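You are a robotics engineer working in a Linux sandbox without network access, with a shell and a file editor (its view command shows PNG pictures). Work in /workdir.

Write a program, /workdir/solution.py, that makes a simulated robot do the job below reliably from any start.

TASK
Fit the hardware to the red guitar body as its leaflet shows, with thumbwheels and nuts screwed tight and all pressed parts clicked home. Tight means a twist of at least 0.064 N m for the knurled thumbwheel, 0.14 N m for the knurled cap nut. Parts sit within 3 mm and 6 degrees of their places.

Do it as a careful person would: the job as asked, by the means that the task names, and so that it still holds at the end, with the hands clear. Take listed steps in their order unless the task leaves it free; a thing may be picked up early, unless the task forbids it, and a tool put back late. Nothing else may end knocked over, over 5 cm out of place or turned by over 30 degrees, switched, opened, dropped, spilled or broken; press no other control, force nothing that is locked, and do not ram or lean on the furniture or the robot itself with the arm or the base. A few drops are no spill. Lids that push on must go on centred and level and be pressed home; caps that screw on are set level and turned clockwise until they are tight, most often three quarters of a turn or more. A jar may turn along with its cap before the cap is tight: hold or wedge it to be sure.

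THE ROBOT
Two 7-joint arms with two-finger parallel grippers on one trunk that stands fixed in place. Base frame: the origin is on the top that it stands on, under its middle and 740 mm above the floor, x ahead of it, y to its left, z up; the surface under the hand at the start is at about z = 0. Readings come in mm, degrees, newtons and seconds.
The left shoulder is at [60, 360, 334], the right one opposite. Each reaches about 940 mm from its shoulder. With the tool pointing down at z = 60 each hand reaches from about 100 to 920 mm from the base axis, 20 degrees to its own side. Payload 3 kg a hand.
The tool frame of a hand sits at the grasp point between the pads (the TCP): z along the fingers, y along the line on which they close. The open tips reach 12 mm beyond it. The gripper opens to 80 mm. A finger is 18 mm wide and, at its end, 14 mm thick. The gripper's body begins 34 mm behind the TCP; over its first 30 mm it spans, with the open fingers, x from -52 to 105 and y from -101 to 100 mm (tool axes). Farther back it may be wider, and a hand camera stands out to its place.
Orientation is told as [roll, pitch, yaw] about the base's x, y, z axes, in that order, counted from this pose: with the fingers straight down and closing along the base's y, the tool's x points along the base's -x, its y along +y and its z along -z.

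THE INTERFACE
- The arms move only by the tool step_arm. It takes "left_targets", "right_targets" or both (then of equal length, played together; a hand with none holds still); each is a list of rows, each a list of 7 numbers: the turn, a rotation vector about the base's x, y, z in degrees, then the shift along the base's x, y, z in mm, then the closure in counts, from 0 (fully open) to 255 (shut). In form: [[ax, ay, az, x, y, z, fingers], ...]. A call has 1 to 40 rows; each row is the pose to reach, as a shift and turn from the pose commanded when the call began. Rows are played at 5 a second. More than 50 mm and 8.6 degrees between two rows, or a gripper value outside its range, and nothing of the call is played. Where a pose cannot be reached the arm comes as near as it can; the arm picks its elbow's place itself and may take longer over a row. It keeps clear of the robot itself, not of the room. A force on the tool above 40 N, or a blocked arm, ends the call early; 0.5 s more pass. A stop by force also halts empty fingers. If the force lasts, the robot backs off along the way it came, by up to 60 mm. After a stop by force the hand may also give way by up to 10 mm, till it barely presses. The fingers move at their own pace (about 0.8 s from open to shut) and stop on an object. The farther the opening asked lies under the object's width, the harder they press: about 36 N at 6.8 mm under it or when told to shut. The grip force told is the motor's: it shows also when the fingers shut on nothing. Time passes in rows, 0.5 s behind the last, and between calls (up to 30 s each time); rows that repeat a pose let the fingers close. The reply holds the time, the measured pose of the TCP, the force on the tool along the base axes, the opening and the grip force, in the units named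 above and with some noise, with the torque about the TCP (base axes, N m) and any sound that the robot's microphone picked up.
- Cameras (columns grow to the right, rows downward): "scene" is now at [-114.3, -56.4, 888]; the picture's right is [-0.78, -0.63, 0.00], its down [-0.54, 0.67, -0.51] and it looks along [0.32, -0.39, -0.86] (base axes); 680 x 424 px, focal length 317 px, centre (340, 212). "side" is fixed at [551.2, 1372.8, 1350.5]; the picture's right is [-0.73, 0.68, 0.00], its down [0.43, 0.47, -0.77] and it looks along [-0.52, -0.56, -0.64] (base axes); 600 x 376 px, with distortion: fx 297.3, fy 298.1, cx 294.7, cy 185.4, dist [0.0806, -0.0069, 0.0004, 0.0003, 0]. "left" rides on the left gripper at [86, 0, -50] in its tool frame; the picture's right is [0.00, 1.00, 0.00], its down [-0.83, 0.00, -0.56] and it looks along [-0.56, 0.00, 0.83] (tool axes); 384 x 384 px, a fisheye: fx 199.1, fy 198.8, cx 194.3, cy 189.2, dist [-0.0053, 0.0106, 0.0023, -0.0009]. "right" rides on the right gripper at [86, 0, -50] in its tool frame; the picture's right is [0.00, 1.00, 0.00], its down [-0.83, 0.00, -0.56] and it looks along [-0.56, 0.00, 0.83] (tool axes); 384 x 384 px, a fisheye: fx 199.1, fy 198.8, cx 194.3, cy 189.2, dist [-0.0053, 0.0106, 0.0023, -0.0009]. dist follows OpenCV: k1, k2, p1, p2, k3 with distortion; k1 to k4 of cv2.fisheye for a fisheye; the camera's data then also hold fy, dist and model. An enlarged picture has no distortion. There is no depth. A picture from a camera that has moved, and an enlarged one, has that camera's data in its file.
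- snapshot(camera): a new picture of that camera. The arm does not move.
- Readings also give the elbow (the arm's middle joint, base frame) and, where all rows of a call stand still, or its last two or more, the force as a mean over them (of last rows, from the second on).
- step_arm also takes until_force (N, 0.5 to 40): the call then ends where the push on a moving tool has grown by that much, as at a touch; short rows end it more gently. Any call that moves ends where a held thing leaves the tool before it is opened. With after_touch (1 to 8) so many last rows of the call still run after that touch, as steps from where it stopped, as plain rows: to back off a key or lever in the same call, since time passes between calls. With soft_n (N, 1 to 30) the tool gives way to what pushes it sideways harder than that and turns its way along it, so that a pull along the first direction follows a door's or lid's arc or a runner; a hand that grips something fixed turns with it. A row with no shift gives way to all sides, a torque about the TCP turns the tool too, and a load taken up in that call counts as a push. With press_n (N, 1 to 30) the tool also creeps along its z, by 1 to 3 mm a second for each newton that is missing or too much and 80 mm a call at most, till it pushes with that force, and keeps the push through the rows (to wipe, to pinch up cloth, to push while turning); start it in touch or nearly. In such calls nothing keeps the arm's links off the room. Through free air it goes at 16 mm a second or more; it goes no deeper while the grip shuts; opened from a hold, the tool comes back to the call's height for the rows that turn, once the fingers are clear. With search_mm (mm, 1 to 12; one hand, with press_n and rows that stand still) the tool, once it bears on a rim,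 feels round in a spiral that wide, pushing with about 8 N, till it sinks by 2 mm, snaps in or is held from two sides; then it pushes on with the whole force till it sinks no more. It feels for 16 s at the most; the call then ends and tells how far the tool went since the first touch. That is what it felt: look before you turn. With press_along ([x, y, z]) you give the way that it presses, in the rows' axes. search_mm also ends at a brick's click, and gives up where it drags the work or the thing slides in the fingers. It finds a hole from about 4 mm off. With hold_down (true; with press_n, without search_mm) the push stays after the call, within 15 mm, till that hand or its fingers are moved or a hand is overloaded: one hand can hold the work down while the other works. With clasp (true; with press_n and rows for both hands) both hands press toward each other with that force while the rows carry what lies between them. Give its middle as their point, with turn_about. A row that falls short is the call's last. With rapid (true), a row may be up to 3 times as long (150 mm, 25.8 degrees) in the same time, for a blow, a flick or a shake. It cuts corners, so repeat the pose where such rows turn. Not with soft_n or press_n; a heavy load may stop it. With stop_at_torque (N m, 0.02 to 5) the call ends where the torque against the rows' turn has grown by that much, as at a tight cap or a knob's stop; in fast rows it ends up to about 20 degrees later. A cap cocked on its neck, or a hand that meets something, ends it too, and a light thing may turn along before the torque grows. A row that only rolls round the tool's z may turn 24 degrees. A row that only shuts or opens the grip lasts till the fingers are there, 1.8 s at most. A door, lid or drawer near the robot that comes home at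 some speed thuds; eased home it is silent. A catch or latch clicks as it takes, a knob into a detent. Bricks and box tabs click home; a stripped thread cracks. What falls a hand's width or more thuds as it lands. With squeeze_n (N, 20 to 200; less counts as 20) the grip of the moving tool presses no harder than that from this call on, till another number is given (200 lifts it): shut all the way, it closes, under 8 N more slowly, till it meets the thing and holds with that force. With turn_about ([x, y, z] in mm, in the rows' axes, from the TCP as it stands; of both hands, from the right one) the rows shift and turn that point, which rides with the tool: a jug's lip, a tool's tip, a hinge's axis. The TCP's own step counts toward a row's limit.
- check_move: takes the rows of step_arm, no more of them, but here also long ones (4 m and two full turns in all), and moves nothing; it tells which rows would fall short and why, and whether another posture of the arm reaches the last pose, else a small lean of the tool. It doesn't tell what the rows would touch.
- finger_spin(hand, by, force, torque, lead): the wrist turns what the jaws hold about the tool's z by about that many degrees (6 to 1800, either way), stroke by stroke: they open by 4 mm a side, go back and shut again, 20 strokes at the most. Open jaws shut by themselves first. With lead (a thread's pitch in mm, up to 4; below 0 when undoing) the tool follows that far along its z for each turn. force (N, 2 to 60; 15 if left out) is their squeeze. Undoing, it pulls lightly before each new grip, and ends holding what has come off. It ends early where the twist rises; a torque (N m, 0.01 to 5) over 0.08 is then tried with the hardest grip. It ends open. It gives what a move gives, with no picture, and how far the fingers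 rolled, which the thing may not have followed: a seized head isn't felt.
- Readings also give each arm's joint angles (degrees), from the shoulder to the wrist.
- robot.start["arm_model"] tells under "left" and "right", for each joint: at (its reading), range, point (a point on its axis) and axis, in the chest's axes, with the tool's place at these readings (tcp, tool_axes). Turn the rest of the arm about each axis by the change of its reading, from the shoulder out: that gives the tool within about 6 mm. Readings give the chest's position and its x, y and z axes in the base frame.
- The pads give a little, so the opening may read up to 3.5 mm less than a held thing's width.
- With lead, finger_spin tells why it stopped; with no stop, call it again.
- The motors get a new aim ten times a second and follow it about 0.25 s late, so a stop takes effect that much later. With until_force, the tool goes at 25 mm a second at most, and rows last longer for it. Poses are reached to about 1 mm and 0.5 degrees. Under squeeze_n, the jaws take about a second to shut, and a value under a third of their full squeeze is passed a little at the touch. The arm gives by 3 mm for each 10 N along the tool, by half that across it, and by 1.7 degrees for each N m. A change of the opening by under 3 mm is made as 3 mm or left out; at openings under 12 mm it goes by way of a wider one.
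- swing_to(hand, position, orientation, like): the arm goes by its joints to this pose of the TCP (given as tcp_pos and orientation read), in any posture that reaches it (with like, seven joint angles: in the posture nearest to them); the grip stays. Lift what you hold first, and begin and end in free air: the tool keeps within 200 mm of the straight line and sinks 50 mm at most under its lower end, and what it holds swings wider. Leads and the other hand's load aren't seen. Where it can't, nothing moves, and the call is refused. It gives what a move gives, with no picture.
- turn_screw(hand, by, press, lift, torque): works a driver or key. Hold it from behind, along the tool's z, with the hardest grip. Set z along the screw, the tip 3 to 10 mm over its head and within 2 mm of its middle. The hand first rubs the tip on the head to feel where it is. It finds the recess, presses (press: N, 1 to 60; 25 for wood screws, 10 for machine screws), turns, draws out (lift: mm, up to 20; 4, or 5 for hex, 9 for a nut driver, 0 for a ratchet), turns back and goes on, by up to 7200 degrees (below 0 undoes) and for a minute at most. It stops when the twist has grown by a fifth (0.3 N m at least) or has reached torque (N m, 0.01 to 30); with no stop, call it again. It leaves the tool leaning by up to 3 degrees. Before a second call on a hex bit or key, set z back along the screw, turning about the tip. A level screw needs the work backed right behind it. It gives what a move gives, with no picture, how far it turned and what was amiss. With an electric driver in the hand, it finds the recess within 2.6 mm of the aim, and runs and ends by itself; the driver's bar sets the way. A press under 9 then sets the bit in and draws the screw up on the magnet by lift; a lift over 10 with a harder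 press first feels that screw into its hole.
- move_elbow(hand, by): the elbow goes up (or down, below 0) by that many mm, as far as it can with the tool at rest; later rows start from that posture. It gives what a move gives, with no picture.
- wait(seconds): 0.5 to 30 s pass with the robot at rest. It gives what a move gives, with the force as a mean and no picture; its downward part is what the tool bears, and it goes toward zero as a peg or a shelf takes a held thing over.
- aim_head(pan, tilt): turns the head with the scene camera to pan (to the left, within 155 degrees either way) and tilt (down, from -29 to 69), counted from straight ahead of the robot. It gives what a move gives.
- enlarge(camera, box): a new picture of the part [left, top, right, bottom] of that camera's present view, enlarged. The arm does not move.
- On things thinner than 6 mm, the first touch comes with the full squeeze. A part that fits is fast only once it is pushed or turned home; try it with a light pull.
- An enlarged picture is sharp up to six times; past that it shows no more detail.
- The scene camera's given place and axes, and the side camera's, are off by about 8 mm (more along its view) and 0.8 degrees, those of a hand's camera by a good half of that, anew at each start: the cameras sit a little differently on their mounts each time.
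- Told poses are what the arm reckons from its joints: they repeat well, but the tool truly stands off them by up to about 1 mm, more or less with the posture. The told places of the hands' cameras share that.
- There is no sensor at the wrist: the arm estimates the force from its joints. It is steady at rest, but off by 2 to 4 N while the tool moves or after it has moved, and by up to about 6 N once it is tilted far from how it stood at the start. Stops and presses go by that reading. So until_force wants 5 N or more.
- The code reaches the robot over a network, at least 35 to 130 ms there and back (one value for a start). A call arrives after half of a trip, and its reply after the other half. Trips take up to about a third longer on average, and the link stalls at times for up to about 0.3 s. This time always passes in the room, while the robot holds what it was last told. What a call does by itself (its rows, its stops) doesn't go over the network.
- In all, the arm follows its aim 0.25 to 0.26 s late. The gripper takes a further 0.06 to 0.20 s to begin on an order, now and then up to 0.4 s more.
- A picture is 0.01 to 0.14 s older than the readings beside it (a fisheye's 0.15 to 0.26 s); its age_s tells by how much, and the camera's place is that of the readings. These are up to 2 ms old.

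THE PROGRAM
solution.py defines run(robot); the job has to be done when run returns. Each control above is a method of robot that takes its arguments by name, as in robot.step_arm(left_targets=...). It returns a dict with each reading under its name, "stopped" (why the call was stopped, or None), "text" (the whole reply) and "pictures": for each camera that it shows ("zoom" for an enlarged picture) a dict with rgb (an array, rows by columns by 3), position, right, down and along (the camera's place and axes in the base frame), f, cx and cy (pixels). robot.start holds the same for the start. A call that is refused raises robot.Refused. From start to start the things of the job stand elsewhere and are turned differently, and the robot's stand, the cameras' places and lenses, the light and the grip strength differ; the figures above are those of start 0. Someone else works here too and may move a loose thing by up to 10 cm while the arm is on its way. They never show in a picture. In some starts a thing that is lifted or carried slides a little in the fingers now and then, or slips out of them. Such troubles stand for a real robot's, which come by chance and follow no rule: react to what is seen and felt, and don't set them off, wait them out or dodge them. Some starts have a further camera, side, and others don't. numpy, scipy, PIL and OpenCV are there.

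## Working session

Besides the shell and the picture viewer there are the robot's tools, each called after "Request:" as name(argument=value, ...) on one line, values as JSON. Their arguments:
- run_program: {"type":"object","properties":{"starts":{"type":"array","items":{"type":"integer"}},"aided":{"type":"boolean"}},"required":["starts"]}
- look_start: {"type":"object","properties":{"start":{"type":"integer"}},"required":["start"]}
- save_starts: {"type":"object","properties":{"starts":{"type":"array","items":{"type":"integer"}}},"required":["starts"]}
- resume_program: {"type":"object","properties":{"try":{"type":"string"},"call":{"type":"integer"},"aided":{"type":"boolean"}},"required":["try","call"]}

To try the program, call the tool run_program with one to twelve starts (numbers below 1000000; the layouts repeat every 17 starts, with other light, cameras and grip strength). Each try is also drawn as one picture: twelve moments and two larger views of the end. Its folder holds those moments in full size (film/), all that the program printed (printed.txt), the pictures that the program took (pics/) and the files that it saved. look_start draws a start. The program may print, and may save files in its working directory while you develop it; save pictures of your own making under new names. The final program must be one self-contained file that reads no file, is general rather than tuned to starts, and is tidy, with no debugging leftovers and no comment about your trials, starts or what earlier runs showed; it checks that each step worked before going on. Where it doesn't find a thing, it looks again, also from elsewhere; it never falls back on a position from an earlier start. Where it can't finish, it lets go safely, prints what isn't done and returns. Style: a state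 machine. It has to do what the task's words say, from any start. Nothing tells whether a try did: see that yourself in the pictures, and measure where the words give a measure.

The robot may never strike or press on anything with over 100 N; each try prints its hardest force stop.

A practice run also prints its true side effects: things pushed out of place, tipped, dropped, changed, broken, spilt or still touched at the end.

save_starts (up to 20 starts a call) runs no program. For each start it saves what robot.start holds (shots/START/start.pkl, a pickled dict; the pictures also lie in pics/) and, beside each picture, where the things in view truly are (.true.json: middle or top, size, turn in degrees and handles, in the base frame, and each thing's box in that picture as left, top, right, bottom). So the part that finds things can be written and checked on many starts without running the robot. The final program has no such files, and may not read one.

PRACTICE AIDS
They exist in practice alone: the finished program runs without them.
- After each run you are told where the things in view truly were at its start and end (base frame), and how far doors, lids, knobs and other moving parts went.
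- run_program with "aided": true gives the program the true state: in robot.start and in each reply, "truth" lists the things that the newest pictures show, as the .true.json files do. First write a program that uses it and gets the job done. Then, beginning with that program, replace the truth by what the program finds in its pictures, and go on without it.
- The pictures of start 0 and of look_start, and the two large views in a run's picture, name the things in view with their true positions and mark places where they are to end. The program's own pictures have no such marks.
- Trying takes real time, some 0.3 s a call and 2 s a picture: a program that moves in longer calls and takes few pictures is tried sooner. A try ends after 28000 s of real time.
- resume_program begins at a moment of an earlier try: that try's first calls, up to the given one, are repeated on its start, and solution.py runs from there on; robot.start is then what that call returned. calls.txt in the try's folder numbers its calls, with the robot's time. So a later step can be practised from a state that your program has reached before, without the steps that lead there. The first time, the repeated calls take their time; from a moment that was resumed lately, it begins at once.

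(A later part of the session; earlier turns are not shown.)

```bash
cd /workdir && cat src/00_head.py src/10_kin.py src/20_shape.py
```

```text
"""Fits the hardware to the red guitar body in the order of its leaflet.

Lengths are in mm and angles in degrees. Poses are 4 x 4 matrices in the robot's base frame.
"""
import itertools
from dataclasses import dataclass, field, replace
from functools import cached_property

import cv2
import numpy as np
from scipy.optimize import least_squares
from scipy.spatial.transform import Rotation

UP = np.array([0.0, 0.0, 1.0])
FINGERS_DOWN = np.diag([-1.0, 1.0, -1.0, 1.0])


class Setback(Exception):
    """A step did not work; the state machine decides how to go on."""


def pose(x=0.0, y=0.0, z=0.0, yaw=0.0, pitch=0.0, roll=0.0):
    T = np.eye(4)
    T[:3, :3] = Rotation.from_euler("xyz", [roll, pitch, yaw], degrees=True).as_matrix()
    T[:3, 3] = x, y, z
    return T


def twist(v):
    """The pose given by a shift and a rotation vector."""
    T = np.eye(4)
    T[:3, :3] = cv2.Rodrigues(np.radians(np.asarray(v[3:], float)))[0]
    T[:3, 3] = v[:3]
    return T


def inverse(T):
    return np.linalg.inv(T)


def carry(T, points):
    """Points of a frame, seen from outside it; T may be a stack of poses."""
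    return points @ np.swapaxes(T[..., :3, :3], -1, -2) + (T[..., None, :3, 3] if T.ndim > 2 else T[:3, 3])


def raised(T, height):
    return pose(z=height) @ T


def heading(T):
    return np.degrees(np.arctan2(T[1, 0], T[0, 0]))


def lean(T):
    return np.degrees(np.arccos(np.clip(T[2, 2], -1, 1)))


def turn_between(A, B):
    return Rotation.from_matrix(B[:3, :3] @ A[:3, :3].T).as_rotvec(degrees=True)


def apart(A, B):
    return np.linalg.norm(A[:2, 3] - B[:2, 3])


def unit(v):
    return v / np.maximum(np.linalg.norm(v, axis=-1, keepdims=True), 1e-9)


def dot(a, b):
    return (a * b).sum(-1)


# ---------------------------------------------------------------------------------- kinematics

class Kinematics:
    """One arm as a chain of links; joint angles are given as the robot reads them."""

    LINKS = ((0, 0, 0), (0, 0, -90), (0, 316, 90), (82.5, 0, 90), (-82.5, 384, -90), (0, 0, 90), (88, 0, 90))
    TOOL = pose(z=207, yaw=135)
    SIGNS = {"right": (1, 1, 1, -1, 1, -1, 1), "left": (-1, 1, -1, -1, -1, -1, -1)}
    OFFSET = np.array((0, 0, 0, 0, 0, 180, 45))
    # Balls that cover the arm: link, centre in that link's frame, radius.
    BALLS = np.array([
        (0, 0, 0, -284, 85), (0, -70, 0, -284, 85), (0, 0, 0, -214, 70), (1, 0, 0, -164, 60), (1, 0, -20, -104, 60),
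        (1, 0, -55, -44, 60), (1, 0, -72, 0, 62), (2, 0, 0, 72, 62), (2, 0, 0, 0, 60), (2, 0, -51, 50, 60),
        (2, 0, -106, 20, 60), (2, 0, -166, 0, 60), (3, 0, 0, -90, 60), (3, 40, 25, -45, 60), (3, 82, 55, 0, 62),
        (4, 0, 0, 55, 62), (4, 0, 0, 0, 60), (4, -42, 45, 25, 60), (4, -82, 90, 0, 60), (5, 0, 0, -234, 58),
        (5, 0, 30, -184, 50), (5, 0, 75, -134, 35), (5, 0, 85, -79, 38), (5, 0, 80, 0, 55), (5, 0, 35, 0, 52),
        (6, 0, 0, 5, 52), (6, 44, 14, 0, 52), (6, 88, 39, 0, 50), (6, 88, -11, 0, 50), (7, 0, 0, 76, 46)], float)

    def __init__(self, start, side):
        model = start["arm_model"][side]
        chest = np.eye(4)
        chest[:3, :3], chest[:3, 3] = np.transpose(start["chest axes"]), start["chest position"]
        self.shoulder = chest @ pose(*model["point"][0])
        self.low, self.high = np.transpose(model["range"])
        self.sign = np.array(self.SIGNS[side])
        self.links = [pose(roll=roll) @ pose(x=a, z=d) for a, d, roll in self.LINKS]

    def frames(self, q):
        """The frames of the foot, the seven links and the tool for each row of joint angles."""
        angle = np.radians(np.atleast_2d(q) * self.sign + self.OFFSET)
        turns = np.tile(np.eye(4), (*angle.shape, 1, 1))
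        turns[..., 0, 0] = turns[..., 1, 1] = np.cos(angle)
        turns[..., 1, 0], turns[..., 0, 1] = np.sin(angle), -np.sin(angle)
        chain = [np.tile(self.shoulder, (len(angle), 1, 1))]
        for joint, link in enumerate(self.links):
            chain.append(chain[-1] @ link @ turns[:, joint])
        return np.stack(chain + [chain[-1] @ self.TOOL], 1)

    def balls(self, frames):
        T = frames[:, self.BALLS[:, 0].astype(int)]
        return np.einsum("nkij,kj->nki", T[..., :3, :3], self.BALLS[:, 1:4]) + T[..., :3, 3]

    def room_to_limits(self, q):
        return np.minimum(q - self.low, self.high - q).min(-1)

    def postures(self, T, step=2.0):
        """All postures that reach a tool pose, sampled along the last joint."""
        flange = inverse(self.shoulder) @ T @ inverse(self.TOOL)
        x7, y7, z7, origin = flange[:3].T
        last = np.arange(self.low[6], self.high[6], step)
        a7 = np.radians(np.tile(last, 4) * self.sign[6] + self.OFFSET[6])[:, None]
        wrist_way, shoulder_way = np.repeat([[1, 1, -1, -1], [1, -1, 1, -1]], len(last), 1)
        x6, z6 = np.cos(a7) * x7 - np.sin(a7) * y7, np.sin(a7) * x7 + np.cos(a7) * y7
        back = 88 * x6 - origin
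        upper, fore = np.hypot(316, 82.5), np.hypot(384, 82.5)
        with np.errstate(invalid="ignore"):
            inner = np.arccos((upper ** 2 + fore ** 2 - dot(back, back)) / (2 * upper * fore))
            a4 = inner - np.pi - np.arctan(82.5 / 316) - np.arctan(82.5 / 384)
            c, s = np.cos(a4)[:, None], np.sin(a4)[:, None]
            across, along = 82.5 - 82.5 * c - 316 * s, 82.5 * s - 316 * c - 384
            u, v = dot(back, x6), -back @ z7
            a6 = np.arctan2(u, v) + wrist_way * np.arccos(along[:, 0] / np.hypot(u, v))
            z5 = np.sin(a6)[:, None] * x6 - np.cos(a6)[:, None] * z7
            x5 = np.cos(a6)[:, None] * x6 + np.sin(a6)[:, None] * z7
            x4 = (back - along * z5) / across
            a5 = np.arctan2(-dot(x5, np.cross(x4, z5)), dot(x5, x4))
            x3, z3 = c * x4 - s * z5, s * x4 + c * z5
            a2 = shoulder_way * np.arccos(np.clip(z3[:, 2], -1, 1))
            a1 = np.arctan2(shoulder_way * z3[:, 1], shoulder_way * z3[:, 0])
            x2 = np.c_[np.cos(a1) * np.cos(a2), np.sin(a1) * np.cos(a2), -np.sin(a2)]
            a3 = np.arctan2(x3[:, 1] * np.cos(a1) - x3[:, 0] * np.sin(a1), dot(x3, x2))
            q = (np.degrees(np.c_[a1, a2, a3, a4, a5, a6, a7]) - self.OFFSET) * self.sign
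            middle = (self.low + self.high) / 2
            q = (q - middle + 180) % 360 - 180 + middle
            return q[self.room_to_limits(q) > 2]

    def follow(self, q, T, rounds=6):
        """The postures that the arm comes to when it moves its tool to T by the least joint travel."""
        q = np.array(q, float)
        for _ in range(rounds):
            frames = self.frames(q)
            tool, axes = frames[:, -1], frames[:, 1:8, :3, 2] * self.sign[:, None]
            miss = np.c_[(T[:3, 3] - tool[:, :3, 3]) / 200,
                         Rotation.from_matrix(T[:3, :3] @ np.swapaxes(tool[:, :3, :3], 1, 2)).as_rotvec()]
            J = np.concatenate([np.cross(axes, tool[:, None, :3, 3] - frames[:, 1:8, :3, 3]) / 200, axes], 2)
            step = (J @ np.linalg.solve(np.swapaxes(J, 1, 2) @ J + 1e-4 * np.eye(6), miss[..., None]))[..., 0]
            q += np.degrees(step * np.minimum(1, 0.2 / np.abs(step).max(1, keepdims=True).clip(1e-9)))
        return q, np.linalg.norm(miss, axis=1) * 200 < 1


# ---------------------------------------------------------------------------------- shapes

@dataclass
class Block:
    """An upright prism over a rectangle with rounded corners. With foot == top it is a flat outline."""
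    x: float
    y: float
    length: float
    width: float
    corner: float
    foot: float
    top: float

    def outline(self, spacing=2.0):
        """Points round the block and their outward normals."""
        a, b, r = self.length / 2 - self.corner, self.width / 2 - self.corner, self.corner
        points, normals = [], []
        for quarter in range(4):
            turn = pose(yaw=90 * quarter)[:2, :2]
            count = max(0, int(2 * b / spacing))
            side = np.c_[np.full(count, a + r), (2 * (np.arange(count) + 0.5) / max(count, 1) - 1) * b]
            steps = max(3, int(np.pi * r / 2 / spacing)) if r else 0
            angle = (np.arange(steps) + 0.5) * np.pi / 2 / max(steps, 1)
            arc = np.c_[np.cos(angle), np.sin(angle)]
            points.append(np.r_[side, arc * r + (a, b)] @ turn.T)
            normals.append(np.r_[np.tile((1, 0), (count, 1)), arc] @ turn.T)
            a, b = b, a
        return np.vstack(points) + (self.x, self.y), np.vstack(normals)

    def distance(self, points):
        """Distance from the outline, seen from above; below zero inside it."""
        d = np.abs(points[..., :2] - (self.x, self.y)) - (self.length / 2 - self.corner, self.width / 2 - self.corner)
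        return np.linalg.norm(np.maximum(d, 0), axis=-1) + np.minimum(d.max(-1), 0) - self.corner

    def tangent_points(self, eye):
        """Where the block's upright sides turn away from an eye."""
        rim, _ = self.outline(0.4)
        middle = np.array([self.x, self.y]) - eye[:2]
        if self.distance(eye) < 20:
            return []
        sideways = unit(rim - eye[:2]) @ (middle[::-1] * (-1, 1))
        return rim[[sideways.argmin(), sideways.argmax()]]

    def holds(self, points):
        return (self.distance(points) < -0.2) & (points[..., 2] > self.foot) & (points[..., 2] < self.top - 0.2)


@dataclass
class Plate(Block):
    """A block with a free outline, given counterclockwise."""
    corners: tuple = ()

    def outline(self, spacing=2.0):
        points, normals = [], []
        for a, b in zip(self.corners, np.roll(self.corners, -1, 0)):
            count = max(1, round(np.linalg.norm(b - a) / spacing))
            points.append(a + (np.arange(count)[:, None] + 0.5) / count * (b - a))
            normals.append(np.tile(unit(b - a)[::-1] * (1, -1), (count, 1)))
        return np.vstack(points), np.vstack(normals)


def disc(x, y, diameter, foot, top=None):
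    return Block(x, y, diameter, diameter, diameter / 2, foot, foot if top is None else top)


def patch(x, y, length, width, z):
    return Block(x, y, length, width, 0, z, z)


def at_height(points, z):
    return np.c_[points, np.full(len(points), float(z))]


def box_skin(low, high, spacing):
    """Points on the faces of a box."""
    axes = [np.linspace(a, b, int(np.ceil((b - a) / spacing)) + 1) for a, b in zip(low, high)]
    points = np.stack(np.meshgrid(*axes), -1).reshape(-1, 3)
    return points[((points == low) | (points == high)).any(1)]


def hand_boxes(gap):
    """The gripper's body, its camera and, last, its fingers, as boxes in the tool frame."""
    boxes = [((-14, -101, -40), (14, 101, -34)), ((-20, -102, -160), (20, 102, -40)), ((-32, -45, -115), (32, 45, -75)),
             ((-52, -18, -90), (-20, 18, -46)), ((20, -14, -100), (80, 14, -68)), ((72, -14, -85), (105, 14, -50))]
    for half_width, inner, outer, back, front in ((9, 0, 14.5, -6, 12), (9, 8, 20, -14, -6), (10, 10, 27, -34, -14)):
        boxes.append(((-half_width, gap / 2 + inner, back), (half_width, gap / 2 + outer, front)))
        boxes.append(((-half_width, -gap / 2 - outer, back), (half_width, -gap / 2 - inner, front)))
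    return np.array(boxes, float)


@dataclass
class Shape:
    """A rigid thing: solid blocks, and marks (holes, dots) on them. Its origin lies under its middle."""
    blocks: list
    marks: list = field(default_factory=list)

    def __post_init__(self):
        self.outlines = [(block, *block.outline(max(1.0, min(block.length, block.width, 30) / 12)))
                         for block in self.blocks + self.marks]

    def hides(self, points, eye):
        rays = points[:, None] + np.geomspace(0.6, 90, 30)[:, None] * unit(eye - points)[:, None]
        return np.any([block.holds(rays).any(1) for block in self.blocks] or [np.zeros(len(points))], 0)

    def edges(self, eye):
        """Points and tangents of the edges that an eye sees, all in the shape's own frame."""
        points, tangents = [], []
        for block, rim, normals in self.outlines:
            along = at_height(normals[:, ::-1] * (-1, 1), 0)
            points.append(at_height(rim, block.top))
            tangents.append(along)
            if block.top > block.foot:
                facing = dot(eye[:2] - rim, normals) > 0
                points.append(at_height(rim[facing], block.foot))
                tangents.append(along[facing])
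                if block.corner > 3 and block.top - block.foot > 3:
                    for spot in block.tangent_points(eye):
                        points.append(np.array([(*spot, z) for z in np.arange(block.foot + 1, block.top - 0.9, 1.2)]))
                        tangents.append(np.tile(UP, (len(points[-1]), 1)))
        points, tangents = np.vstack(points), np.vstack(tangents)
        hidden = self.hides(points, eye)
        return points[~hidden], tangents[~hidden]


@dataclass
class Assembly:
    """Shapes that stand on a common floor, and screens that may hide them, each with its pose."""
    members: list
    screens: list

    def edges(self, eye):
        found = [(T, *shape.edges(carry(inverse(T), eye))) for shape, T in self.members]
        points = np.vstack([carry(T, points) for T, points, _ in found])
        tangents = np.vstack([tangents @ T[:3, :3].T for T, _, tangents in found])
        shown = points[:, 2] > -0.1
        for shape, T in self.members + self.screens:
            shown[shown] = ~shape.hides(carry(inverse(T), points[shown]), carry(inverse(T), eye))
        return points[shown], tangents[shown]
```

```bash
cd /workdir && cat src/25_parts.py src/30_room.py
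```

```text
# ---------------------------------------------------------------------------------- the kit

# The guitar's frame lies on its top, in the middle of the bridge pickup's cavity, with y toward the neck.
GUITAR_TOP = 50.0
GUITAR_OUTLINE = np.array([
    (-122, -150), (-94, -163), (-52, -174), (-8, -179), (48, -176), (106, -156), (120, -145), (141, -120), (151, -88),
    (150, -56), (138, -20), (112, 24), (106, 49), (106, 77), (118, 112), (124, 164), (113, 198), (99, 219), (83, 226),
    (67, 221), (59, 202), (56, 176), (44, 164), (36, 178), (28, 184), (-28, 184), (-36, 176), (-43, 152), (-52, 147),
    (-60, 150), (-76, 171), (-88, 180), (-100, 178), (-114, 162), (-121, 130), (-111, 62), (-112, 36), (-120, 10),
    (-144, -34), (-152, -74), (-145, -115)], float)
GUITAR_CAVITIES = [patch(0, 0, 71.4, 39.4, 0), patch(0, 88, 71.4, 39.4, 0), patch(-78, 78, 27.9, 49.9, 0),
                   patch(-92, -66, 26.9, 141.6, 0), disc(88, 147, 17.4, 0), disc(-42, -142.8, 14.3, 0)]
GUITAR_FIXTURES = Shape(
    [block for x in (-1, 1) for block in (disc(37 * x, -44, 11, 0, 3.2), disc(37 * x, -44, 4, 3.2, 21),
                                          disc(41 * x, -90, 6, 0, 23.3), disc(41 * x, 0, 3, 0, 5.6),
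                                          disc(41 * x, 88, 3, 0, 5.6), disc(-92, -66 + 78.5 * x, 3, 0, 3.5))]
    + [block for x, y in ((-65.7, 120), (-64.9, 39)) for block in (disc(x, y, 13, 0, 5), disc(x, y, 3.5, 5, 10))]
    + [disc(x, y, 23, -50, top) for x, y, top in ((-122, 54, -15), (117, 63, -15), (0, -195, -15), (0, 198, -26))])
GUARD_OUTLINE = (
    (51.3, 17.9), (48.9, 22.1), (45.3, 25.1), (41.2, 26.9), (34.9, 27.8), (26.5, 27.1), (3.5, 23.5), (-22.1, 21.9),
    (-29.3, 20.8), (-35.7, 18.7), (-40.9, 15.2), (-44.5, 10.9), (-47.3, 6.2), (-49.8, 0.6), (-51.9, -6.2),
    (-53.4, -12.8), (-53.3, -17.5), (-51.6, -21.1), (-47.9, -23.6), (-40.4, -25.3), (-30, -25.9), (3.7, -25.3),
    (33.2, -27.7), (42, -27.2), (47.8, -25.2), (52.2, -20.1), (54.3, -12.8), (54.7, -5.1), (54.4, 3.2), (53, 12.7))
POTS = (-57, -19, 19, 57)


@dataclass
class Grip:
    """Where the pads take a part: its width there, the fingertips' height over its foot, and their place.

    At need the fingertips may go `spare` mm higher. A grip that is not `fit` serves only to move the part.
    """
    width: float
    tips: float
    spare: float
    x: float = 0.0
    y: float = 0.0
    yaw: float = 0.0
    fit: bool = True


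@dataclass(eq=False)
class Kind:
    """A kind of part. It looks the same after each turn by `symmetry` degrees; 0 stands for a round part."""
    name: str
    shape: Shape
    symmetry: int
    grips: list
    rest: float = 0.0

    def turns(self, step=10):
        return range(0, 360, self.symmetry or step)

    @property
    def height(self):
        return max(block.top for block in self.shape.blocks)

    @property
    def radius(self):
        return max(block.length for block in self.shape.blocks) / 2


def holes(spacing, diameter, z, y=0.0):
    return [disc(side * spacing / 2, y, diameter, z) for side in (-1, 1)]


def along(width, tips, spare, near, far):
    return [Grip(width, tips, spare, x, fit=abs(x) <= near) for x in (0, near, -near, far, -far)]


def pickup(name):
    poles = [disc(x, y, 4.6, 20.6) for x in range(-25, 26, 10) for y in (-9, 9)]
    return Kind(name, Shape([Block(0, 0, 70, 38, 2, 0, 19.6)], poles), 180,
                along(38, 13.5, 2, 10, 22) + [Grip(70, 8, 7, yaw=90, fit=False)])


TAILPIECE = Kind("tailpiece", Shape([Block(0, 0, 102, 19.2, 9.6, 0, 13)], holes(82, 6.5, 13)), 180,
                 along(19, 2, 7, 12, 32))
THUMBWHEEL = Kind("thumbwheel", Shape([disc(0, 0, 21, 0, 7)], [disc(0, 0, 5.4, 7)]), 0, [Grip(21, 1.5, 2)])
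BRIDGE = Kind("bridge", Shape([Block(0, 0, 88.4, 15.2, 7.6, 0, 11), Block(0, 0, 60, 5, 0, 14.9, 15)],
                              holes(74, 4.7, 11) + [patch(0, 0, 61.4, 11.5, 11)]), 180, along(15, 2, 5, 9, 27))
CAP_NUT = Kind("cap nut", Shape([disc(0, 0, 17.4, 0, 13.4)]), 0, [Grip(17.5, 3, 7)])
BATTERY = Kind("battery", Shape([Block(-1.75, 0, 45, 26, 2, 0, 16.6)], [patch(13.35, 0, 10.8, 22.6, 17)]), 360,
               along(26.5, 11, 2, 6, 12) + [Grip(48.5, 5, 5, yaw=90, fit=False)])
BLACK_PICKUP, GOLD_PICKUP = pickup("black pickup"), pickup("gold pickup")
PICKGUARD = Kind("pickguard", Shape([Plate(0, 0, 106, 50, 15, 0, 3, np.array(GUARD_OUTLINE))], holes(81, 4.3, 3, -13)),
                 360, [Grip(48, -2.5, 1, -16, -1.7, 2)], rest=14)
RING = Kind("pickup ring", Shape([Block(0, 0, 92, 48, 3, 0, 7)], holes(82, 3.7, 7) + [patch(0, 0, 71.5, 39.4, 7)]),
            180, [Grip(4.3, 3, 1, 0, side * 21.85) for side in (1, -1)], rest=14)
SWITCH = Kind("toggle switch", Shape([disc(0, 0, 16, 0, 14), disc(0, 0, 32, 14, 16), disc(0, 0, 15, 16, 25),
                                      disc(0, 0, 4, 25, 36)]), 0, [Grip(15.5, 17, 4), Grip(4, 26, 4, fit=False)])
JACK = Kind("output jack", Shape([disc(0, 0, 13, 0, 14), disc(0, 0, 30, 14, 16), disc(0, 0, 15.7, 16, 25.2)],
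                                 [disc(0, 0, 5.6, 25.2)]), 0, [Grip(16, 17, 4.5)])
PANEL = Kind("control panel", Shape(
    [Block(0, 0, 170.6, 34.4, 17.2, 12, 14.2)] + [block for x in POTS for block in (
        disc(x, 0, 23, 0, 12), disc(x, 0, 11.5, 14.2, 16.7), disc(x, 0, 5.3, 16.7, 29.5))], holes(157, 3.4, 14.2)),
    180, [Grip(43.3, 17.5, 6, yaw=90)] + [Grip(34, 9, 2, x, fit=False) for x in (-38, 0, 38)])
SWITCH_CAP = Kind("switch cap", Shape([disc(0, 0, 10.7, 0, 12.5)], [disc(0, 0, 5, 18)]), 0, [Grip(10.7, 4, 4)], rest=22)
KNOB = Kind("knob", Shape([disc(0, 0, 19.6, 0, 14)], [disc(0, 0, 12.2, 18.2)]), 0, [Grip(20, 4, 7)])


@dataclass(eq=False)
class Part:
    """A part that has been seen, with its pose in the base frame."""
    kind: Kind
    pose: np.ndarray
    fitted: bool = False


# ---------------------------------------------------------------------------------- the room

class Room:
    """The workstation round the guitar: its walls, its two leaflets and all that lies on the bench."""

    WALL_AHEAD, WALL_RIGHT = 366, -454                     # in the guitar's frame
    LEAFLETS = ((167, -197, 243, 54, 345), (79, 499, 1050, 0, 320))   # front, from y, to y, upright to, height

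    def __init__(self):
        self.guitar = None
        self.parts = []

    def distance(self, points):
        """Distance from the walls, the leaflets and the robot's camera mast."""
        d = np.hypot(points[..., 0] + 15, points[..., 1]) - 65
        if self.guitar is None:
            return d
        x, y, z = np.moveaxis(carry(inverse(self.guitar), points) + (0, 0, GUITAR_TOP), -1, 0)
        d = np.minimum.reduce([d, self.WALL_AHEAD - x, y - self.WALL_RIGHT])
        for front, first, last, upright, top in self.LEAFLETS:
            face = np.maximum(front - x, (front - x) * 0.87 + (z - upright) * 0.5)
            d = np.minimum(d, np.maximum.reduce([face, first - y, y - last, z - top]))
        return d

    def solids(self, without=None):
        """The corner points of every known solid on the bench."""
        yield carry(self.guitar, at_height(GUITAR_OUTLINE, 0))
        for shape, T in [(GUITAR_FIXTURES, self.guitar)] + [(p.kind.shape, p.pose) for p in self.parts if p is not without]:
            for block, rim, _ in shape.outlines[:len(shape.blocks)]:
                yield carry(T, at_height(rim, block.top))


class Relief:
    """The heights round a place on the bench, and how far a hand keeps from them."""

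    CELL, HALF = 0.5, 140

    def __init__(self, room, centre, without=None):
        self.room, self.corner = room, centre[:2] - self.HALF
        size = int(2 * self.HALF / self.CELL)
        heights = np.zeros((size, size), np.float32)
        for solid in sorted(room.solids(without), key=lambda solid: solid[:, 2].max()):
            cv2.fillPoly(heights, [np.round((solid[:, 1::-1] - self.corner[::-1]) / self.CELL).astype(np.int32)],
                         np.ceil(2 * solid[:, 2].max() - 0.1) / 2)
        self.levels = []
        for level in np.unique(heights[heights > 0]):
            solid = (heights >= level).astype(np.uint8)
            outside, inside = (cv2.distanceTransform(mask, cv2.DIST_L2, 5) for mask in (1 - solid, solid))
            self.levels.append((level, ((outside - inside) * self.CELL).ravel()))
        self.size = size

    def distance(self, points):
        """Room to the side; room above counts threefold, since heights are known better."""
        cells = np.clip(np.round((points[..., :2] - self.corner) / self.CELL).astype(int), 0, self.size - 1)
        cells = cells[..., 0] * self.size + cells[..., 1]
        d = np.minimum(self.room.distance(points), 8 * points[..., 2] - 3)
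        for level, sideways in self.levels:
            d = np.minimum(d, np.maximum(sideways[cells], 3 * (points[..., 2] - level)))
        return d

    def clearance(self, tools, gap):
        """How far a hand with this opening keeps from everything, for each of a stack of tool poses."""
        boxes = hand_boxes(gap)
        skin = np.vstack([box_skin(low, high, 5) for low, high in boxes[-6:]]
                         + [box_skin(np.maximum(low, (-200, -200, high[2] - 25)), high, 13) for low, high in boxes[:-6]])
        return np.concatenate([self.distance(carry(tools[k:k + 200], skin)).min(1) for k in range(0, len(tools), 200)])
```

```bash
cd /workdir && cat src/40_view.py src/50_arm.py
```

```text
# ---------------------------------------------------------------------------------- seeing

CAMERA = np.array([[0, -0.8269, -0.5623, 86.2], [1, 0, 0, 0], [0, -0.5623, 0.8269, -50.85], [0, 0, 0, 1]])


class View:
    """An undistorted picture of a hand camera. `error` holds that camera's mounting error and tilt."""

    def __init__(self, picture, error, gap):
        self.rgb, self.f = picture["rgb"], picture["f"]
        self.centre = np.array([picture["cx"], picture["cy"]])
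        self.told = np.eye(4)
        self.told[:3] = np.transpose([picture[key] for key in ("right", "down", "along", "position")])
        self.told[:3, :3] = Rotation.from_matrix(self.told[:3, :3]).as_matrix()
        self.correct(error)
        self.open = np.ones(self.rgb.shape[:2], np.uint8)
        for low, high in hand_boxes(gap)[np.r_[:2, -6:0]]:
            skin = carry(self.tool, box_skin(low - 0.7, high + 0.7, 30))
            ahead = skin[(skin - self.eye) @ self.camera[:3, 2] > 5]
            cv2.fillConvexPoly(self.open, cv2.convexHull(np.round(self.project(ahead)).astype(np.int32)), 0)
        self.open[:3] = self.open[-3:] = self.open[:, :3] = self.open[:, -3:] = 0

    def correct(self, error):
        level = self.told.copy()
        level[:3, :3] = twist((0, 0, 0, *error[6:]))[:3, :3] @ level[:3, :3]
        self.camera, self.tool = level @ twist(error[:6]), level @ inverse(CAMERA)
        self.eye = self.camera[:3, 3]

    def project(self, points):
        local = (points - self.eye) @ self.camera[:3, :3]
        return self.f * local[..., :2] / np.maximum(local[..., 2:], 1e-3) + self.centre

    def shows(self, points):
        """Whether points lie in the picture, and not behind the camera's own hand."""
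        return self.sample(self.open, points)[..., 0] > 0

    def scale(self, point):
        """Pixels for each mm at a point."""
        return self.f / np.linalg.norm(point - self.eye)

    @cached_property
    def tones(self):
        """The picture on a scale on which equal contrasts are equal steps, in light and in shadow."""
        return cv2.GaussianBlur(np.log(self.rgb.astype(np.float32) + 12), (0, 0), 1.0)

    @cached_property
    def grain(self):
        return edge_field(self.tones, 2.5)

    def slide(self, point, z):
        """Moves a point along its line of sight to the height z."""
        return self.eye + (point - self.eye) * (z - self.eye[2]) / (point[2] - self.eye[2])

    def sample(self, image, points):
        return pick(image, self.project(points))

    def find_edges(self, image, points, tangents, reach, rising=False):
        """Searches across model edges for the image's edges: their pixels, normals and strengths."""
        pixels = self.project(points)
        along = unit(self.project(points + 0.1 * tangents) - pixels)
        across = np.c_[-along[:, 1], along[:, 0]]
        reach = max(2.5, reach * self.scale(points.mean(0)))
        steps = np.arange(-np.ceil(reach) - 1, np.ceil(reach) + 1.1, 0.5)
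        lines = pixels[:, None] + steps[:, None] * across[:, None]
        profile = sum(pick(image, lines + side * along[:, None]) for side in (-1.5, 0, 1.5)) / 3
        slope, steps = profile[:, 4:] - profile[:, :-4], steps[2:-2]
        slope = slope[..., 0] if rising else np.linalg.norm(slope, axis=2)
        peaks = (slope[:, 1:-1] >= slope[:, :-2]) & (slope[:, 1:-1] > slope[:, 2:])
        best = 1 + np.argmax(peaks * slope[:, 1:-1] * np.exp(-0.5 * (steps[1:-1] / reach) ** 2), 1)
        before, peak, after = (slope[np.arange(len(best)), best + k] for k in (-1, 0, 1))
        shift = steps[best] + np.clip(0.25 * (before - after) / np.minimum(before - 2 * peak + after, -1e-6), -0.5, 0.5)
        return pixels + shift[:, None] * across, across, peak * peaks.any(1) * self.shows(points)


def pick(image, pixels):
    """The image's values at these pixels, with the channels last."""
    grid = np.clip(pixels, -10, 5000).astype(np.float32).reshape(len(pixels), -1, 2)
    values = cv2.remap(image, grid[..., 0], grid[..., 1], cv2.INTER_LINEAR, borderMode=cv2.BORDER_REPLICATE)
    return values.reshape(*pixels.shape[:-1], -1)


def edge_field(tones, blur):
    """Two channels that hold each edge's direction as a doubled angle, with a length of about 1 on a clear edge."""
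    gx, gy = (cv2.Sobel(tones, cv2.CV_32F, *order, scale=1 / 8) for order in ((1, 0), (0, 1)))
    xx, yy, xy = dot(gx, gx), dot(gy, gy), dot(gx, gy)
    energy = 0.5 * (xx + yy) + cv2.GaussianBlur(xx + yy, (0, 0), blur) * 0.7 + 0.0004
    return np.dstack([xx - yy, 2 * xy]) / energy[..., None]


def ground_grid(centre, half, cell, z):
    """A square of level points round a centre; rows run along x, columns along y."""
    steps = np.arange(-half, half + cell / 2, cell)
    return np.stack(np.meshgrid(centre[0] + steps, centre[1] + steps, [z], indexing="ij"), -1)[:, :, 0]


def redness(rgb):
    """A channel in which the lacquer stands out, whatever white glare lies on it."""
    return cv2.GaussianBlur(rgb.astype(np.float32) @ np.float32([1, -2, 1]), (0, 0), 1.0)


def spot_guitar(view):
    """The guitar's rough pose from its red top with the cavities in it, or None."""
    grid = ground_grid(view.slide(view.eye + view.camera[:3, 2], GUITAR_TOP), 520, 2, GUITAR_TOP)
    red = view.sample(redness(view.rgb) / (view.rgb.mean(2, dtype=np.float32) + 10), grid)[..., 0]
    red = (np.clip(red * 4, -1, 1) * view.shows(grid)).astype(np.float32)
    patch = ground_grid((0, 0), 240, 2, 0)
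    best, found = 0.55, None
    for yaw in range(-20, 21, 2):
        body = np.zeros(patch.shape[:2], np.uint8)
        corners = carry(pose(yaw=yaw), at_height(GUITAR_OUTLINE, 0))[:, 1::-1]
        cv2.fillPoly(body, [np.round(corners / 2 + 120).astype(np.int32)], 1)
        local = carry(pose(yaw=-yaw), patch)
        top = body * np.all([cavity.distance(local) > 0 for cavity in GUITAR_CAVITIES], 0)
        template = ((2.0 * top - 1) * cv2.dilate(body, np.ones((15, 15)))).astype(np.float32)
        match = cv2.filter2D(red, -1, template, borderType=cv2.BORDER_CONSTANT) / np.abs(template).sum()
        if match.max() > best:
            best, found = match.max(), pose(*grid[np.unravel_index(match.argmax(), match.shape)], yaw=yaw)
    return found


def fit_guitar(views, guitar, error, guitar_known=False):
    """Fits a camera's error, and the guitar's pose unless it is known, to the rims of the cavities."""
    points, normals = (np.vstack(part) for part in zip(*(cavity.outline(3) for cavity in GUITAR_CAVITIES)))
    points, tangents = at_height(points, 0), at_height(normals[:, ::-1] * (-1, 1), 0)
    images = [redness(view.rgb) for view in views]
    spread = np.r_[[8] * 3, [1] * 3, 0.05, 0.05, 0.01, [0.01 if guitar_known else 100] * 3]

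    def placed(values):
        for view in views:
            view.correct(values[:9])
        return guitar @ pose(*values[9:11], yaw=values[11])

    def misses(values):
        rim = carry(placed(values), points)
        return np.concatenate([dot(view.project(rim) - pixels, across)[strength > 6]
                               for view, (pixels, across, strength) in zip(views, seen)] + [values / spread])

    values = np.r_[error, 0, 0, 0]
    for reach in (10, 8, 5, 3, 1.5, 0.8, 0.8):
        T = placed(values)
        seen = [view.find_edges(image, carry(T, points), tangents @ T[:3, :3].T, reach, rising=True)
                for view, image in zip(views, images)]
        result = least_squares(misses, values, loss="cauchy", f_scale=max(0.5, reach / 2))
        values = result.x
    shown = sum(view.shows(carry(T, points)).sum() for view in views)
    return placed(values), values[:9], (np.abs(result.fun[:-12]) < 1).sum() / max(shown, 100)


def edge_match(view, poses, points, tangents):
    """How well a picture's edges follow a shape's edges, for each of a stack of poses."""
    placed = carry(poses, points)
    pixels = view.project(placed)
    along = unit(view.project(carry(poses, points + 0.1 * tangents)) - pixels)
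    doubled = np.stack([along[..., 1] ** 2 - along[..., 0] ** 2, -2 * along[..., 0] * along[..., 1]], -1)
    shown = pick(view.open, pixels)[..., 0]
    return (dot(pick(view.grain, pixels), doubled) * shown).sum(1) / np.maximum(shown.sum(1), 0.3 * len(points))


def offsets(**ranges):
    """A stack of small poses: a grid over the named coordinates."""
    return np.array([pose(**dict(zip(ranges, values))) for values in itertools.product(*ranges.values())])


def best_pose(views, shape, poses):
    """Of a stack of poses, the one that suits the pictures best."""
    middle = inverse(poses[len(poses) // 2])
    return poses[np.argmax(sum(edge_match(view, poses, *shape.edges(carry(middle, view.eye))) for view in views))]


def fit_shape(views, shape, start, frame, spread, reaches=(1.2, 0.7, 0.4)):
    """Refines a shape's pose on the pictures' edges. `spread` is the expected shift and turn in the axes of `frame`."""
    spread, values = np.maximum(spread, 1e-3), np.zeros(6)

    def placed(values):
        return frame @ twist(values) @ inverse(frame) @ start

    def misses(values):
        T = placed(values)
        return np.concatenate([dot(view.project(carry(T, points)) - pixels, across) / view.scale(T[:3, 3]) * weight
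                               for view, points, pixels, across, weight in seen] + [0.5 * values / spread])

    for reach in reaches:
        T, seen = placed(values), []
        for view in views:
            points, tangents = shape.edges(carry(inverse(T), view.eye))
            pixels, across, strength = view.find_edges(view.tones, carry(T, points), tangents @ T[:3, :3].T, reach)
            seen.append((view, points, pixels, across, np.sqrt(np.clip(strength / 0.25 - 0.15, 0, 1))))
        values = least_squares(misses, values, loss="cauchy", f_scale=reach / 2, x_scale=spread, max_nfev=12).x
    return placed(values)


def agreement(view, shape, T):
    return edge_match(view, T[None], *shape.edges(carry(inverse(T), view.eye)))[0]


# ---------------------------------------------------------------------------------- the arms

class Arm:
    """Plans and makes the moves of one arm, and takes the pictures of its camera."""

    TRAVEL_FLOOR = 88        # all that travels stays above the guitar and what is fitted to it
    JOINT_COST = np.array([1, 1, 1, 1, 0.7, 0.5, 0.25])

    def __init__(self, robot, side, room):
        self.robot, self.side, self.room = robot, side, room
        self.kinematics = Kinematics(robot.start, side)
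        self.lens = robot.start["pictures"][side]
        self.reply = robot.start
        self.error = np.zeros(9)
        self.calibrated = False
        self.other = None
        self.closure = 0
        self.settled = True
        self.refused = []
        self.load = np.zeros((0, 3))
        self.skin = np.vstack([box_skin(low, high, 30) for low, high in hand_boxes(80)[1:8]])
        self.random = np.random.default_rng(0)

    def read(self, name):
        return self.reply[f"{self.side}_{name}"]

    @property
    def tool(self):
        roll, pitch, yaw = self.read("orientation")
        return pose(*self.read("tcp_pos"), yaw=yaw, pitch=pitch, roll=roll) @ FINGERS_DOWN

    @property
    def joints(self):
        return np.array(self.read("joint angles"), float)

    # -- planning

    def bulk(self):
        """Centres and radii of balls that cover the arm and its hand as they stand."""
        frames = self.kinematics.frames(self.joints)
        hand = carry(frames[0, -1], np.array([(0, -60, -60), (0, 60, -60), (60, 0, -55), (0, 0, -30)]))
        return np.r_[self.kinematics.balls(frames)[0], hand], np.r_[self.kinematics.BALLS[:, 4], [62] * 4]

    def clearance(self, q, travelling=True):
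        """How far the arm keeps from the room, the other arm and itself, for each row of joint angles."""
        frames = self.kinematics.frames(q)
        balls, link, radius = self.kinematics.balls(frames), *self.kinematics.BALLS[:, [0, 4]].T
        hand = carry(frames[:, -1], np.r_[self.skin, self.load])
        points = np.concatenate([balls[:, link > 1], hand], 1)
        radii = np.r_[radius[link > 1], np.zeros(hand.shape[1])]
        outer = np.r_[link[link > 1] > 5, np.ones(hand.shape[1], bool)]
        others, other_radii = self.other.bulk()
        links = radii > 0
        free = [(self.room.distance(points) - radii - np.where(outer, 3, 10) * links)[:, links | travelling].min(1),
                (points[..., 2] - radii - self.TRAVEL_FLOOR)[:, links | travelling].min(1),
                ball_gap(points, radii, others[None], other_radii) - 25,
                ball_gap(points[:, outer], radii[outer], balls[:, link < 3], radius[link < 3]),
                ball_gap(balls[:, link == 5], radius[link == 5], balls[:, link < 3], radius[link < 3]) - 20]
        free += [np.linalg.norm((np.atleast_2d(q) - bad) * self.JOINT_COST, axis=1) - 8 for bad in self.refused]
        return np.min(free, 0)

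    def plan(self, first, *onward):
        """The best posture at `first` from which the tool can go on through the other poses, and its cost."""
        q = postures = self.kinematics.postures(first, 3)
        if not len(q):
            return None, np.inf
        free, slack = self.clearance(q), self.kinematics.room_to_limits(q)
        for T in onward:
            good = free > 3
            if not good.any():
                return None, np.inf
            postures, free, slack = postures[good], free[good], slack[good]
            q, reached = self.kinematics.follow(q[good], T)
            free = np.minimum(free, np.where(reached, self.clearance(q, travelling=False), -1))
            slack = np.minimum(slack, self.kinematics.room_to_limits(q))
        cost = (0.3 * np.linalg.norm((postures - self.joints) * self.JOINT_COST, axis=1)
                + 0.4 * np.abs(postures[:, [0, 2, 4]]).sum(1)
                + 8 * np.maximum(0, 12 - slack) + 2 * np.maximum(0, 30 - free))
        cost[(free <= 3) | (slack <= 2)] = np.inf
        return (postures[cost.argmin()], cost.min()) if np.isfinite(cost.min()) else (None, np.inf)

    def passable(self, a, b):
        """Whether the joints can go straight from a to b; ends that lie close to something may be left."""
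        share = np.linspace(0, 1, 3 + int(np.abs((b - a) * self.JOINT_COST).max() / 2))[:, None]
        free = self.clearance(a + share * (b - a))
        return (free >= np.minimum(8, min(free[0], free[-1]) - 1)).all()

    def route(self, goal):
        """Postures that lead to the goal: a tree is grown from each end until the two meet."""
        trees = [[[self.joints]], [[goal]]]
        low, high = self.kinematics.low + 6, self.kinematics.high - 6
        meeting = [trees[0][0], trees[1][0]]
        for attempt in range(4000):
            if meeting and self.passable(meeting[0][-1], meeting[1][-1]):
                return self.shorten(meeting[0] + meeting[1][::-1])
            share = self.random.random()
            aim = self.joints + share * (goal - self.joints) + self.random.normal(0, min(90, 12 + attempt / 3), 7)
            aim, meeting = np.clip(aim, low, high), None
            branch = self.nearest(trees[attempt % 2], aim)
            step = aim - branch[-1]
            new = branch[-1] + step * min(1, 45 / np.linalg.norm(step * self.JOINT_COST))
            if self.clearance(new)[0] > 8 and self.passable(branch[-1], new):
                trees[attempt % 2].append(branch + [new])
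                meeting = [self.nearest(tree, new) for tree in trees]
        raise Setback(f"the {self.side} arm finds no way")

    def nearest(self, tree, q):
        return tree[np.linalg.norm((np.array([branch[-1] for branch in tree]) - q) * self.JOINT_COST, axis=1).argmin()]

    def shorten(self, path):
        short = [path[0]]
        while len(path) > 1:
            far = next(k for k in range(len(path) - 1, 0, -1) if k == 1 or self.passable(path[0], path[k]))
            path = path[far:]
            short.append(path[0])
        return short

    # -- moving

    def call(self, name, **arguments):
        try:
            self.reply = getattr(self.robot, name)(**arguments)
        except self.robot.Refused as refusal:
            raise Setback(f"{name} was refused: {refusal}")
        self.settled = name == "wait"
        return self.reply["stopped"]

    def settle(self):
        if not self.settled:
            self.call("wait", seconds=0.5)

    def swing(self, q):
        """One stage of a journey; False if the robot will not take that posture."""
        T = self.kinematics.frames(q)[0, -1] @ FINGERS_DOWN
        angles = Rotation.from_matrix(T[:3, :3]).as_euler("xyz", degrees=True)
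        try:
            stopped = self.call("swing_to", hand=self.side, position=T[:3, 3].tolist(), orientation=angles.tolist(),
                                like=q.tolist())
        except Setback:
            self.refused.append(q)
            return False
        if stopped:
            raise Setback(f"the swing was stopped: {stopped}")
        return np.abs(self.joints - q).max() < 30

    def travel(self, goal):
        """Swings to a posture through free air, in stages short enough to stay on the checked path."""
        for _ in range(6):
            if self.clearance(goal)[0] < 0:
                break
            path, stages = self.route(goal), []
            for a, b in zip(path, path[1:]):
                stages += list(np.linspace(a, b, 2 + int(np.abs((b - a) * self.JOINT_COST).max() / 45))[1:])
            if all(self.swing(q) for q in stages):
                return self.settle()
        raise Setback(f"the {self.side} arm cannot swing there")

    def rows(self, target, pace, start=None):
        start = self.tool if start is None else start
        step = np.r_[turn_between(start, target), target[:3, 3] - start[:3, 3]]
        count = int(np.ceil(max(np.linalg.norm(step[3:]) / pace, np.linalg.norm(step[:3]) / 7, 1)))
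        return [[*(step * k / count).tolist(), self.closure] for k in range(1, count + 1)]

    def play(self, rows, **options):
        return self.call("step_arm", **{f"{self.side}_targets": rows}, **options)

    def move(self, target, pace=30, **options):
        """Moves the tool in a straight line at `pace` mm a row; returns why it stopped, if it did."""
        while True:
            rows = self.rows(target, pace)
            stopped = self.play(rows[:40], **options)
            if stopped or len(rows) <= 40:
                return stopped

    def ease(self, target, pace=30):
        """Moves the tool to a pose and takes up what the motors fall short by."""
        self.settle()
        for _ in range(4):
            if self.move(target, pace):
                raise Setback(f"the move was stopped: {self.reply['stopped']}")
            self.settle()
            if apart(self.tool, target) < 0.2 and np.linalg.norm(turn_between(self.tool, target)) < 0.2:
                break

    def set_gap(self, gap):
        self.closure = int(np.clip(round(255 * (1 - gap / 80)), 0, 255))
        self.play([[0, 0, 0, 0, 0, 0, self.closure]])

    # -- looking

    def look(self, point, half):
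        """A picture that reaches about `half` mm round a point."""
        self.settle()
        local = carry(inverse(self.tool @ CAMERA @ twist(self.error[:6])), np.array(point, float))
        corners = (local[:2] + half * np.linalg.norm(local) / local[2] * np.array([(-1, -1), (-1, 1), (1, -1), (1, 1)]))
        off_axis = np.linalg.norm(corners, axis=1, keepdims=True)
        pixels = self.lens["f"] * unit(corners) * np.arctan2(off_axis, local[2]) + (self.lens["cx"], self.lens["cy"])
        size = self.lens["rgb"].shape[0]
        side = int(np.clip(np.ptp(pixels, axis=0).mean(), size / 6, size))
        left, top = np.clip(np.round(pixels.mean(0) - side / 2), 0, size - side).astype(int).tolist()
        reply = self.robot.enlarge(camera=self.side, box=[left, top, left + side, top + side])
        return View(reply["pictures"]["zoom"], self.error, self.read("finger_gap"))

    def in_sight(self, q, point):
        """Whether the camera sees a point past the room and both arms."""
        frames = self.kinematics.frames(q)
        eye = (frames[0, -1] @ CAMERA)[:3, 3]
        ray = (eye + np.linspace(0.1, 0.9, 17)[:, None] * (point - eye))[None]
        own = self.kinematics.BALLS[:, 0] < 5
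        others, radii = self.other.bulk()
        return min(self.room.distance(ray).min() + 10, ball_gap(ray, np.zeros(17), others[None], radii)[0],
                   ball_gap(ray, np.zeros(17), self.kinematics.balls(frames)[:, own], self.kinematics.BALLS[own, 4])[0]) > 0

    def face(self, point, distance, yaws=range(-135, 181, 45), slants=(0, 15, 30, 45), wish=None):
        """Takes the camera to where it looks down on a point, as steeply as it can; False if it cannot."""
        point, best, chosen = np.array(point, float), np.inf, None
        for slant in slants:
            for yaw, bearing in itertools.product(yaws, range(0, 360, 45) if slant else [0]):
                if 4 * slant >= best:
                    break
                ray = pose(yaw=bearing, pitch=slant)[:3, 2]
                aim = twist((0, 0, 0, *(slant * np.cross(UP, ray) / max(np.hypot(*ray[:2]), 1e-9))))
                camera = aim @ pose(yaw=yaw, pitch=24) @ FINGERS_DOWN @ CAMERA
                camera[:3, 3] = point + distance * ray
                q, cost = self.plan(camera @ inverse(CAMERA))
                cost += 4 * slant
                if cost < best and self.in_sight(q, point):
                    best, chosen = cost, q
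        if chosen is not None:
            self.travel(chosen)
        return chosen is not None


def ball_gap(points, radii, centres, centre_radii):
    """The least gap between two sets of balls, for each row."""
    square = dot(points, points)[:, :, None] + dot(centres, centres)[:, None] - 2 * points @ np.swapaxes(centres, 1, 2)
    return (np.sqrt(np.maximum(square, 0)) - radii[:, None] - centre_radii).min((1, 2))
```

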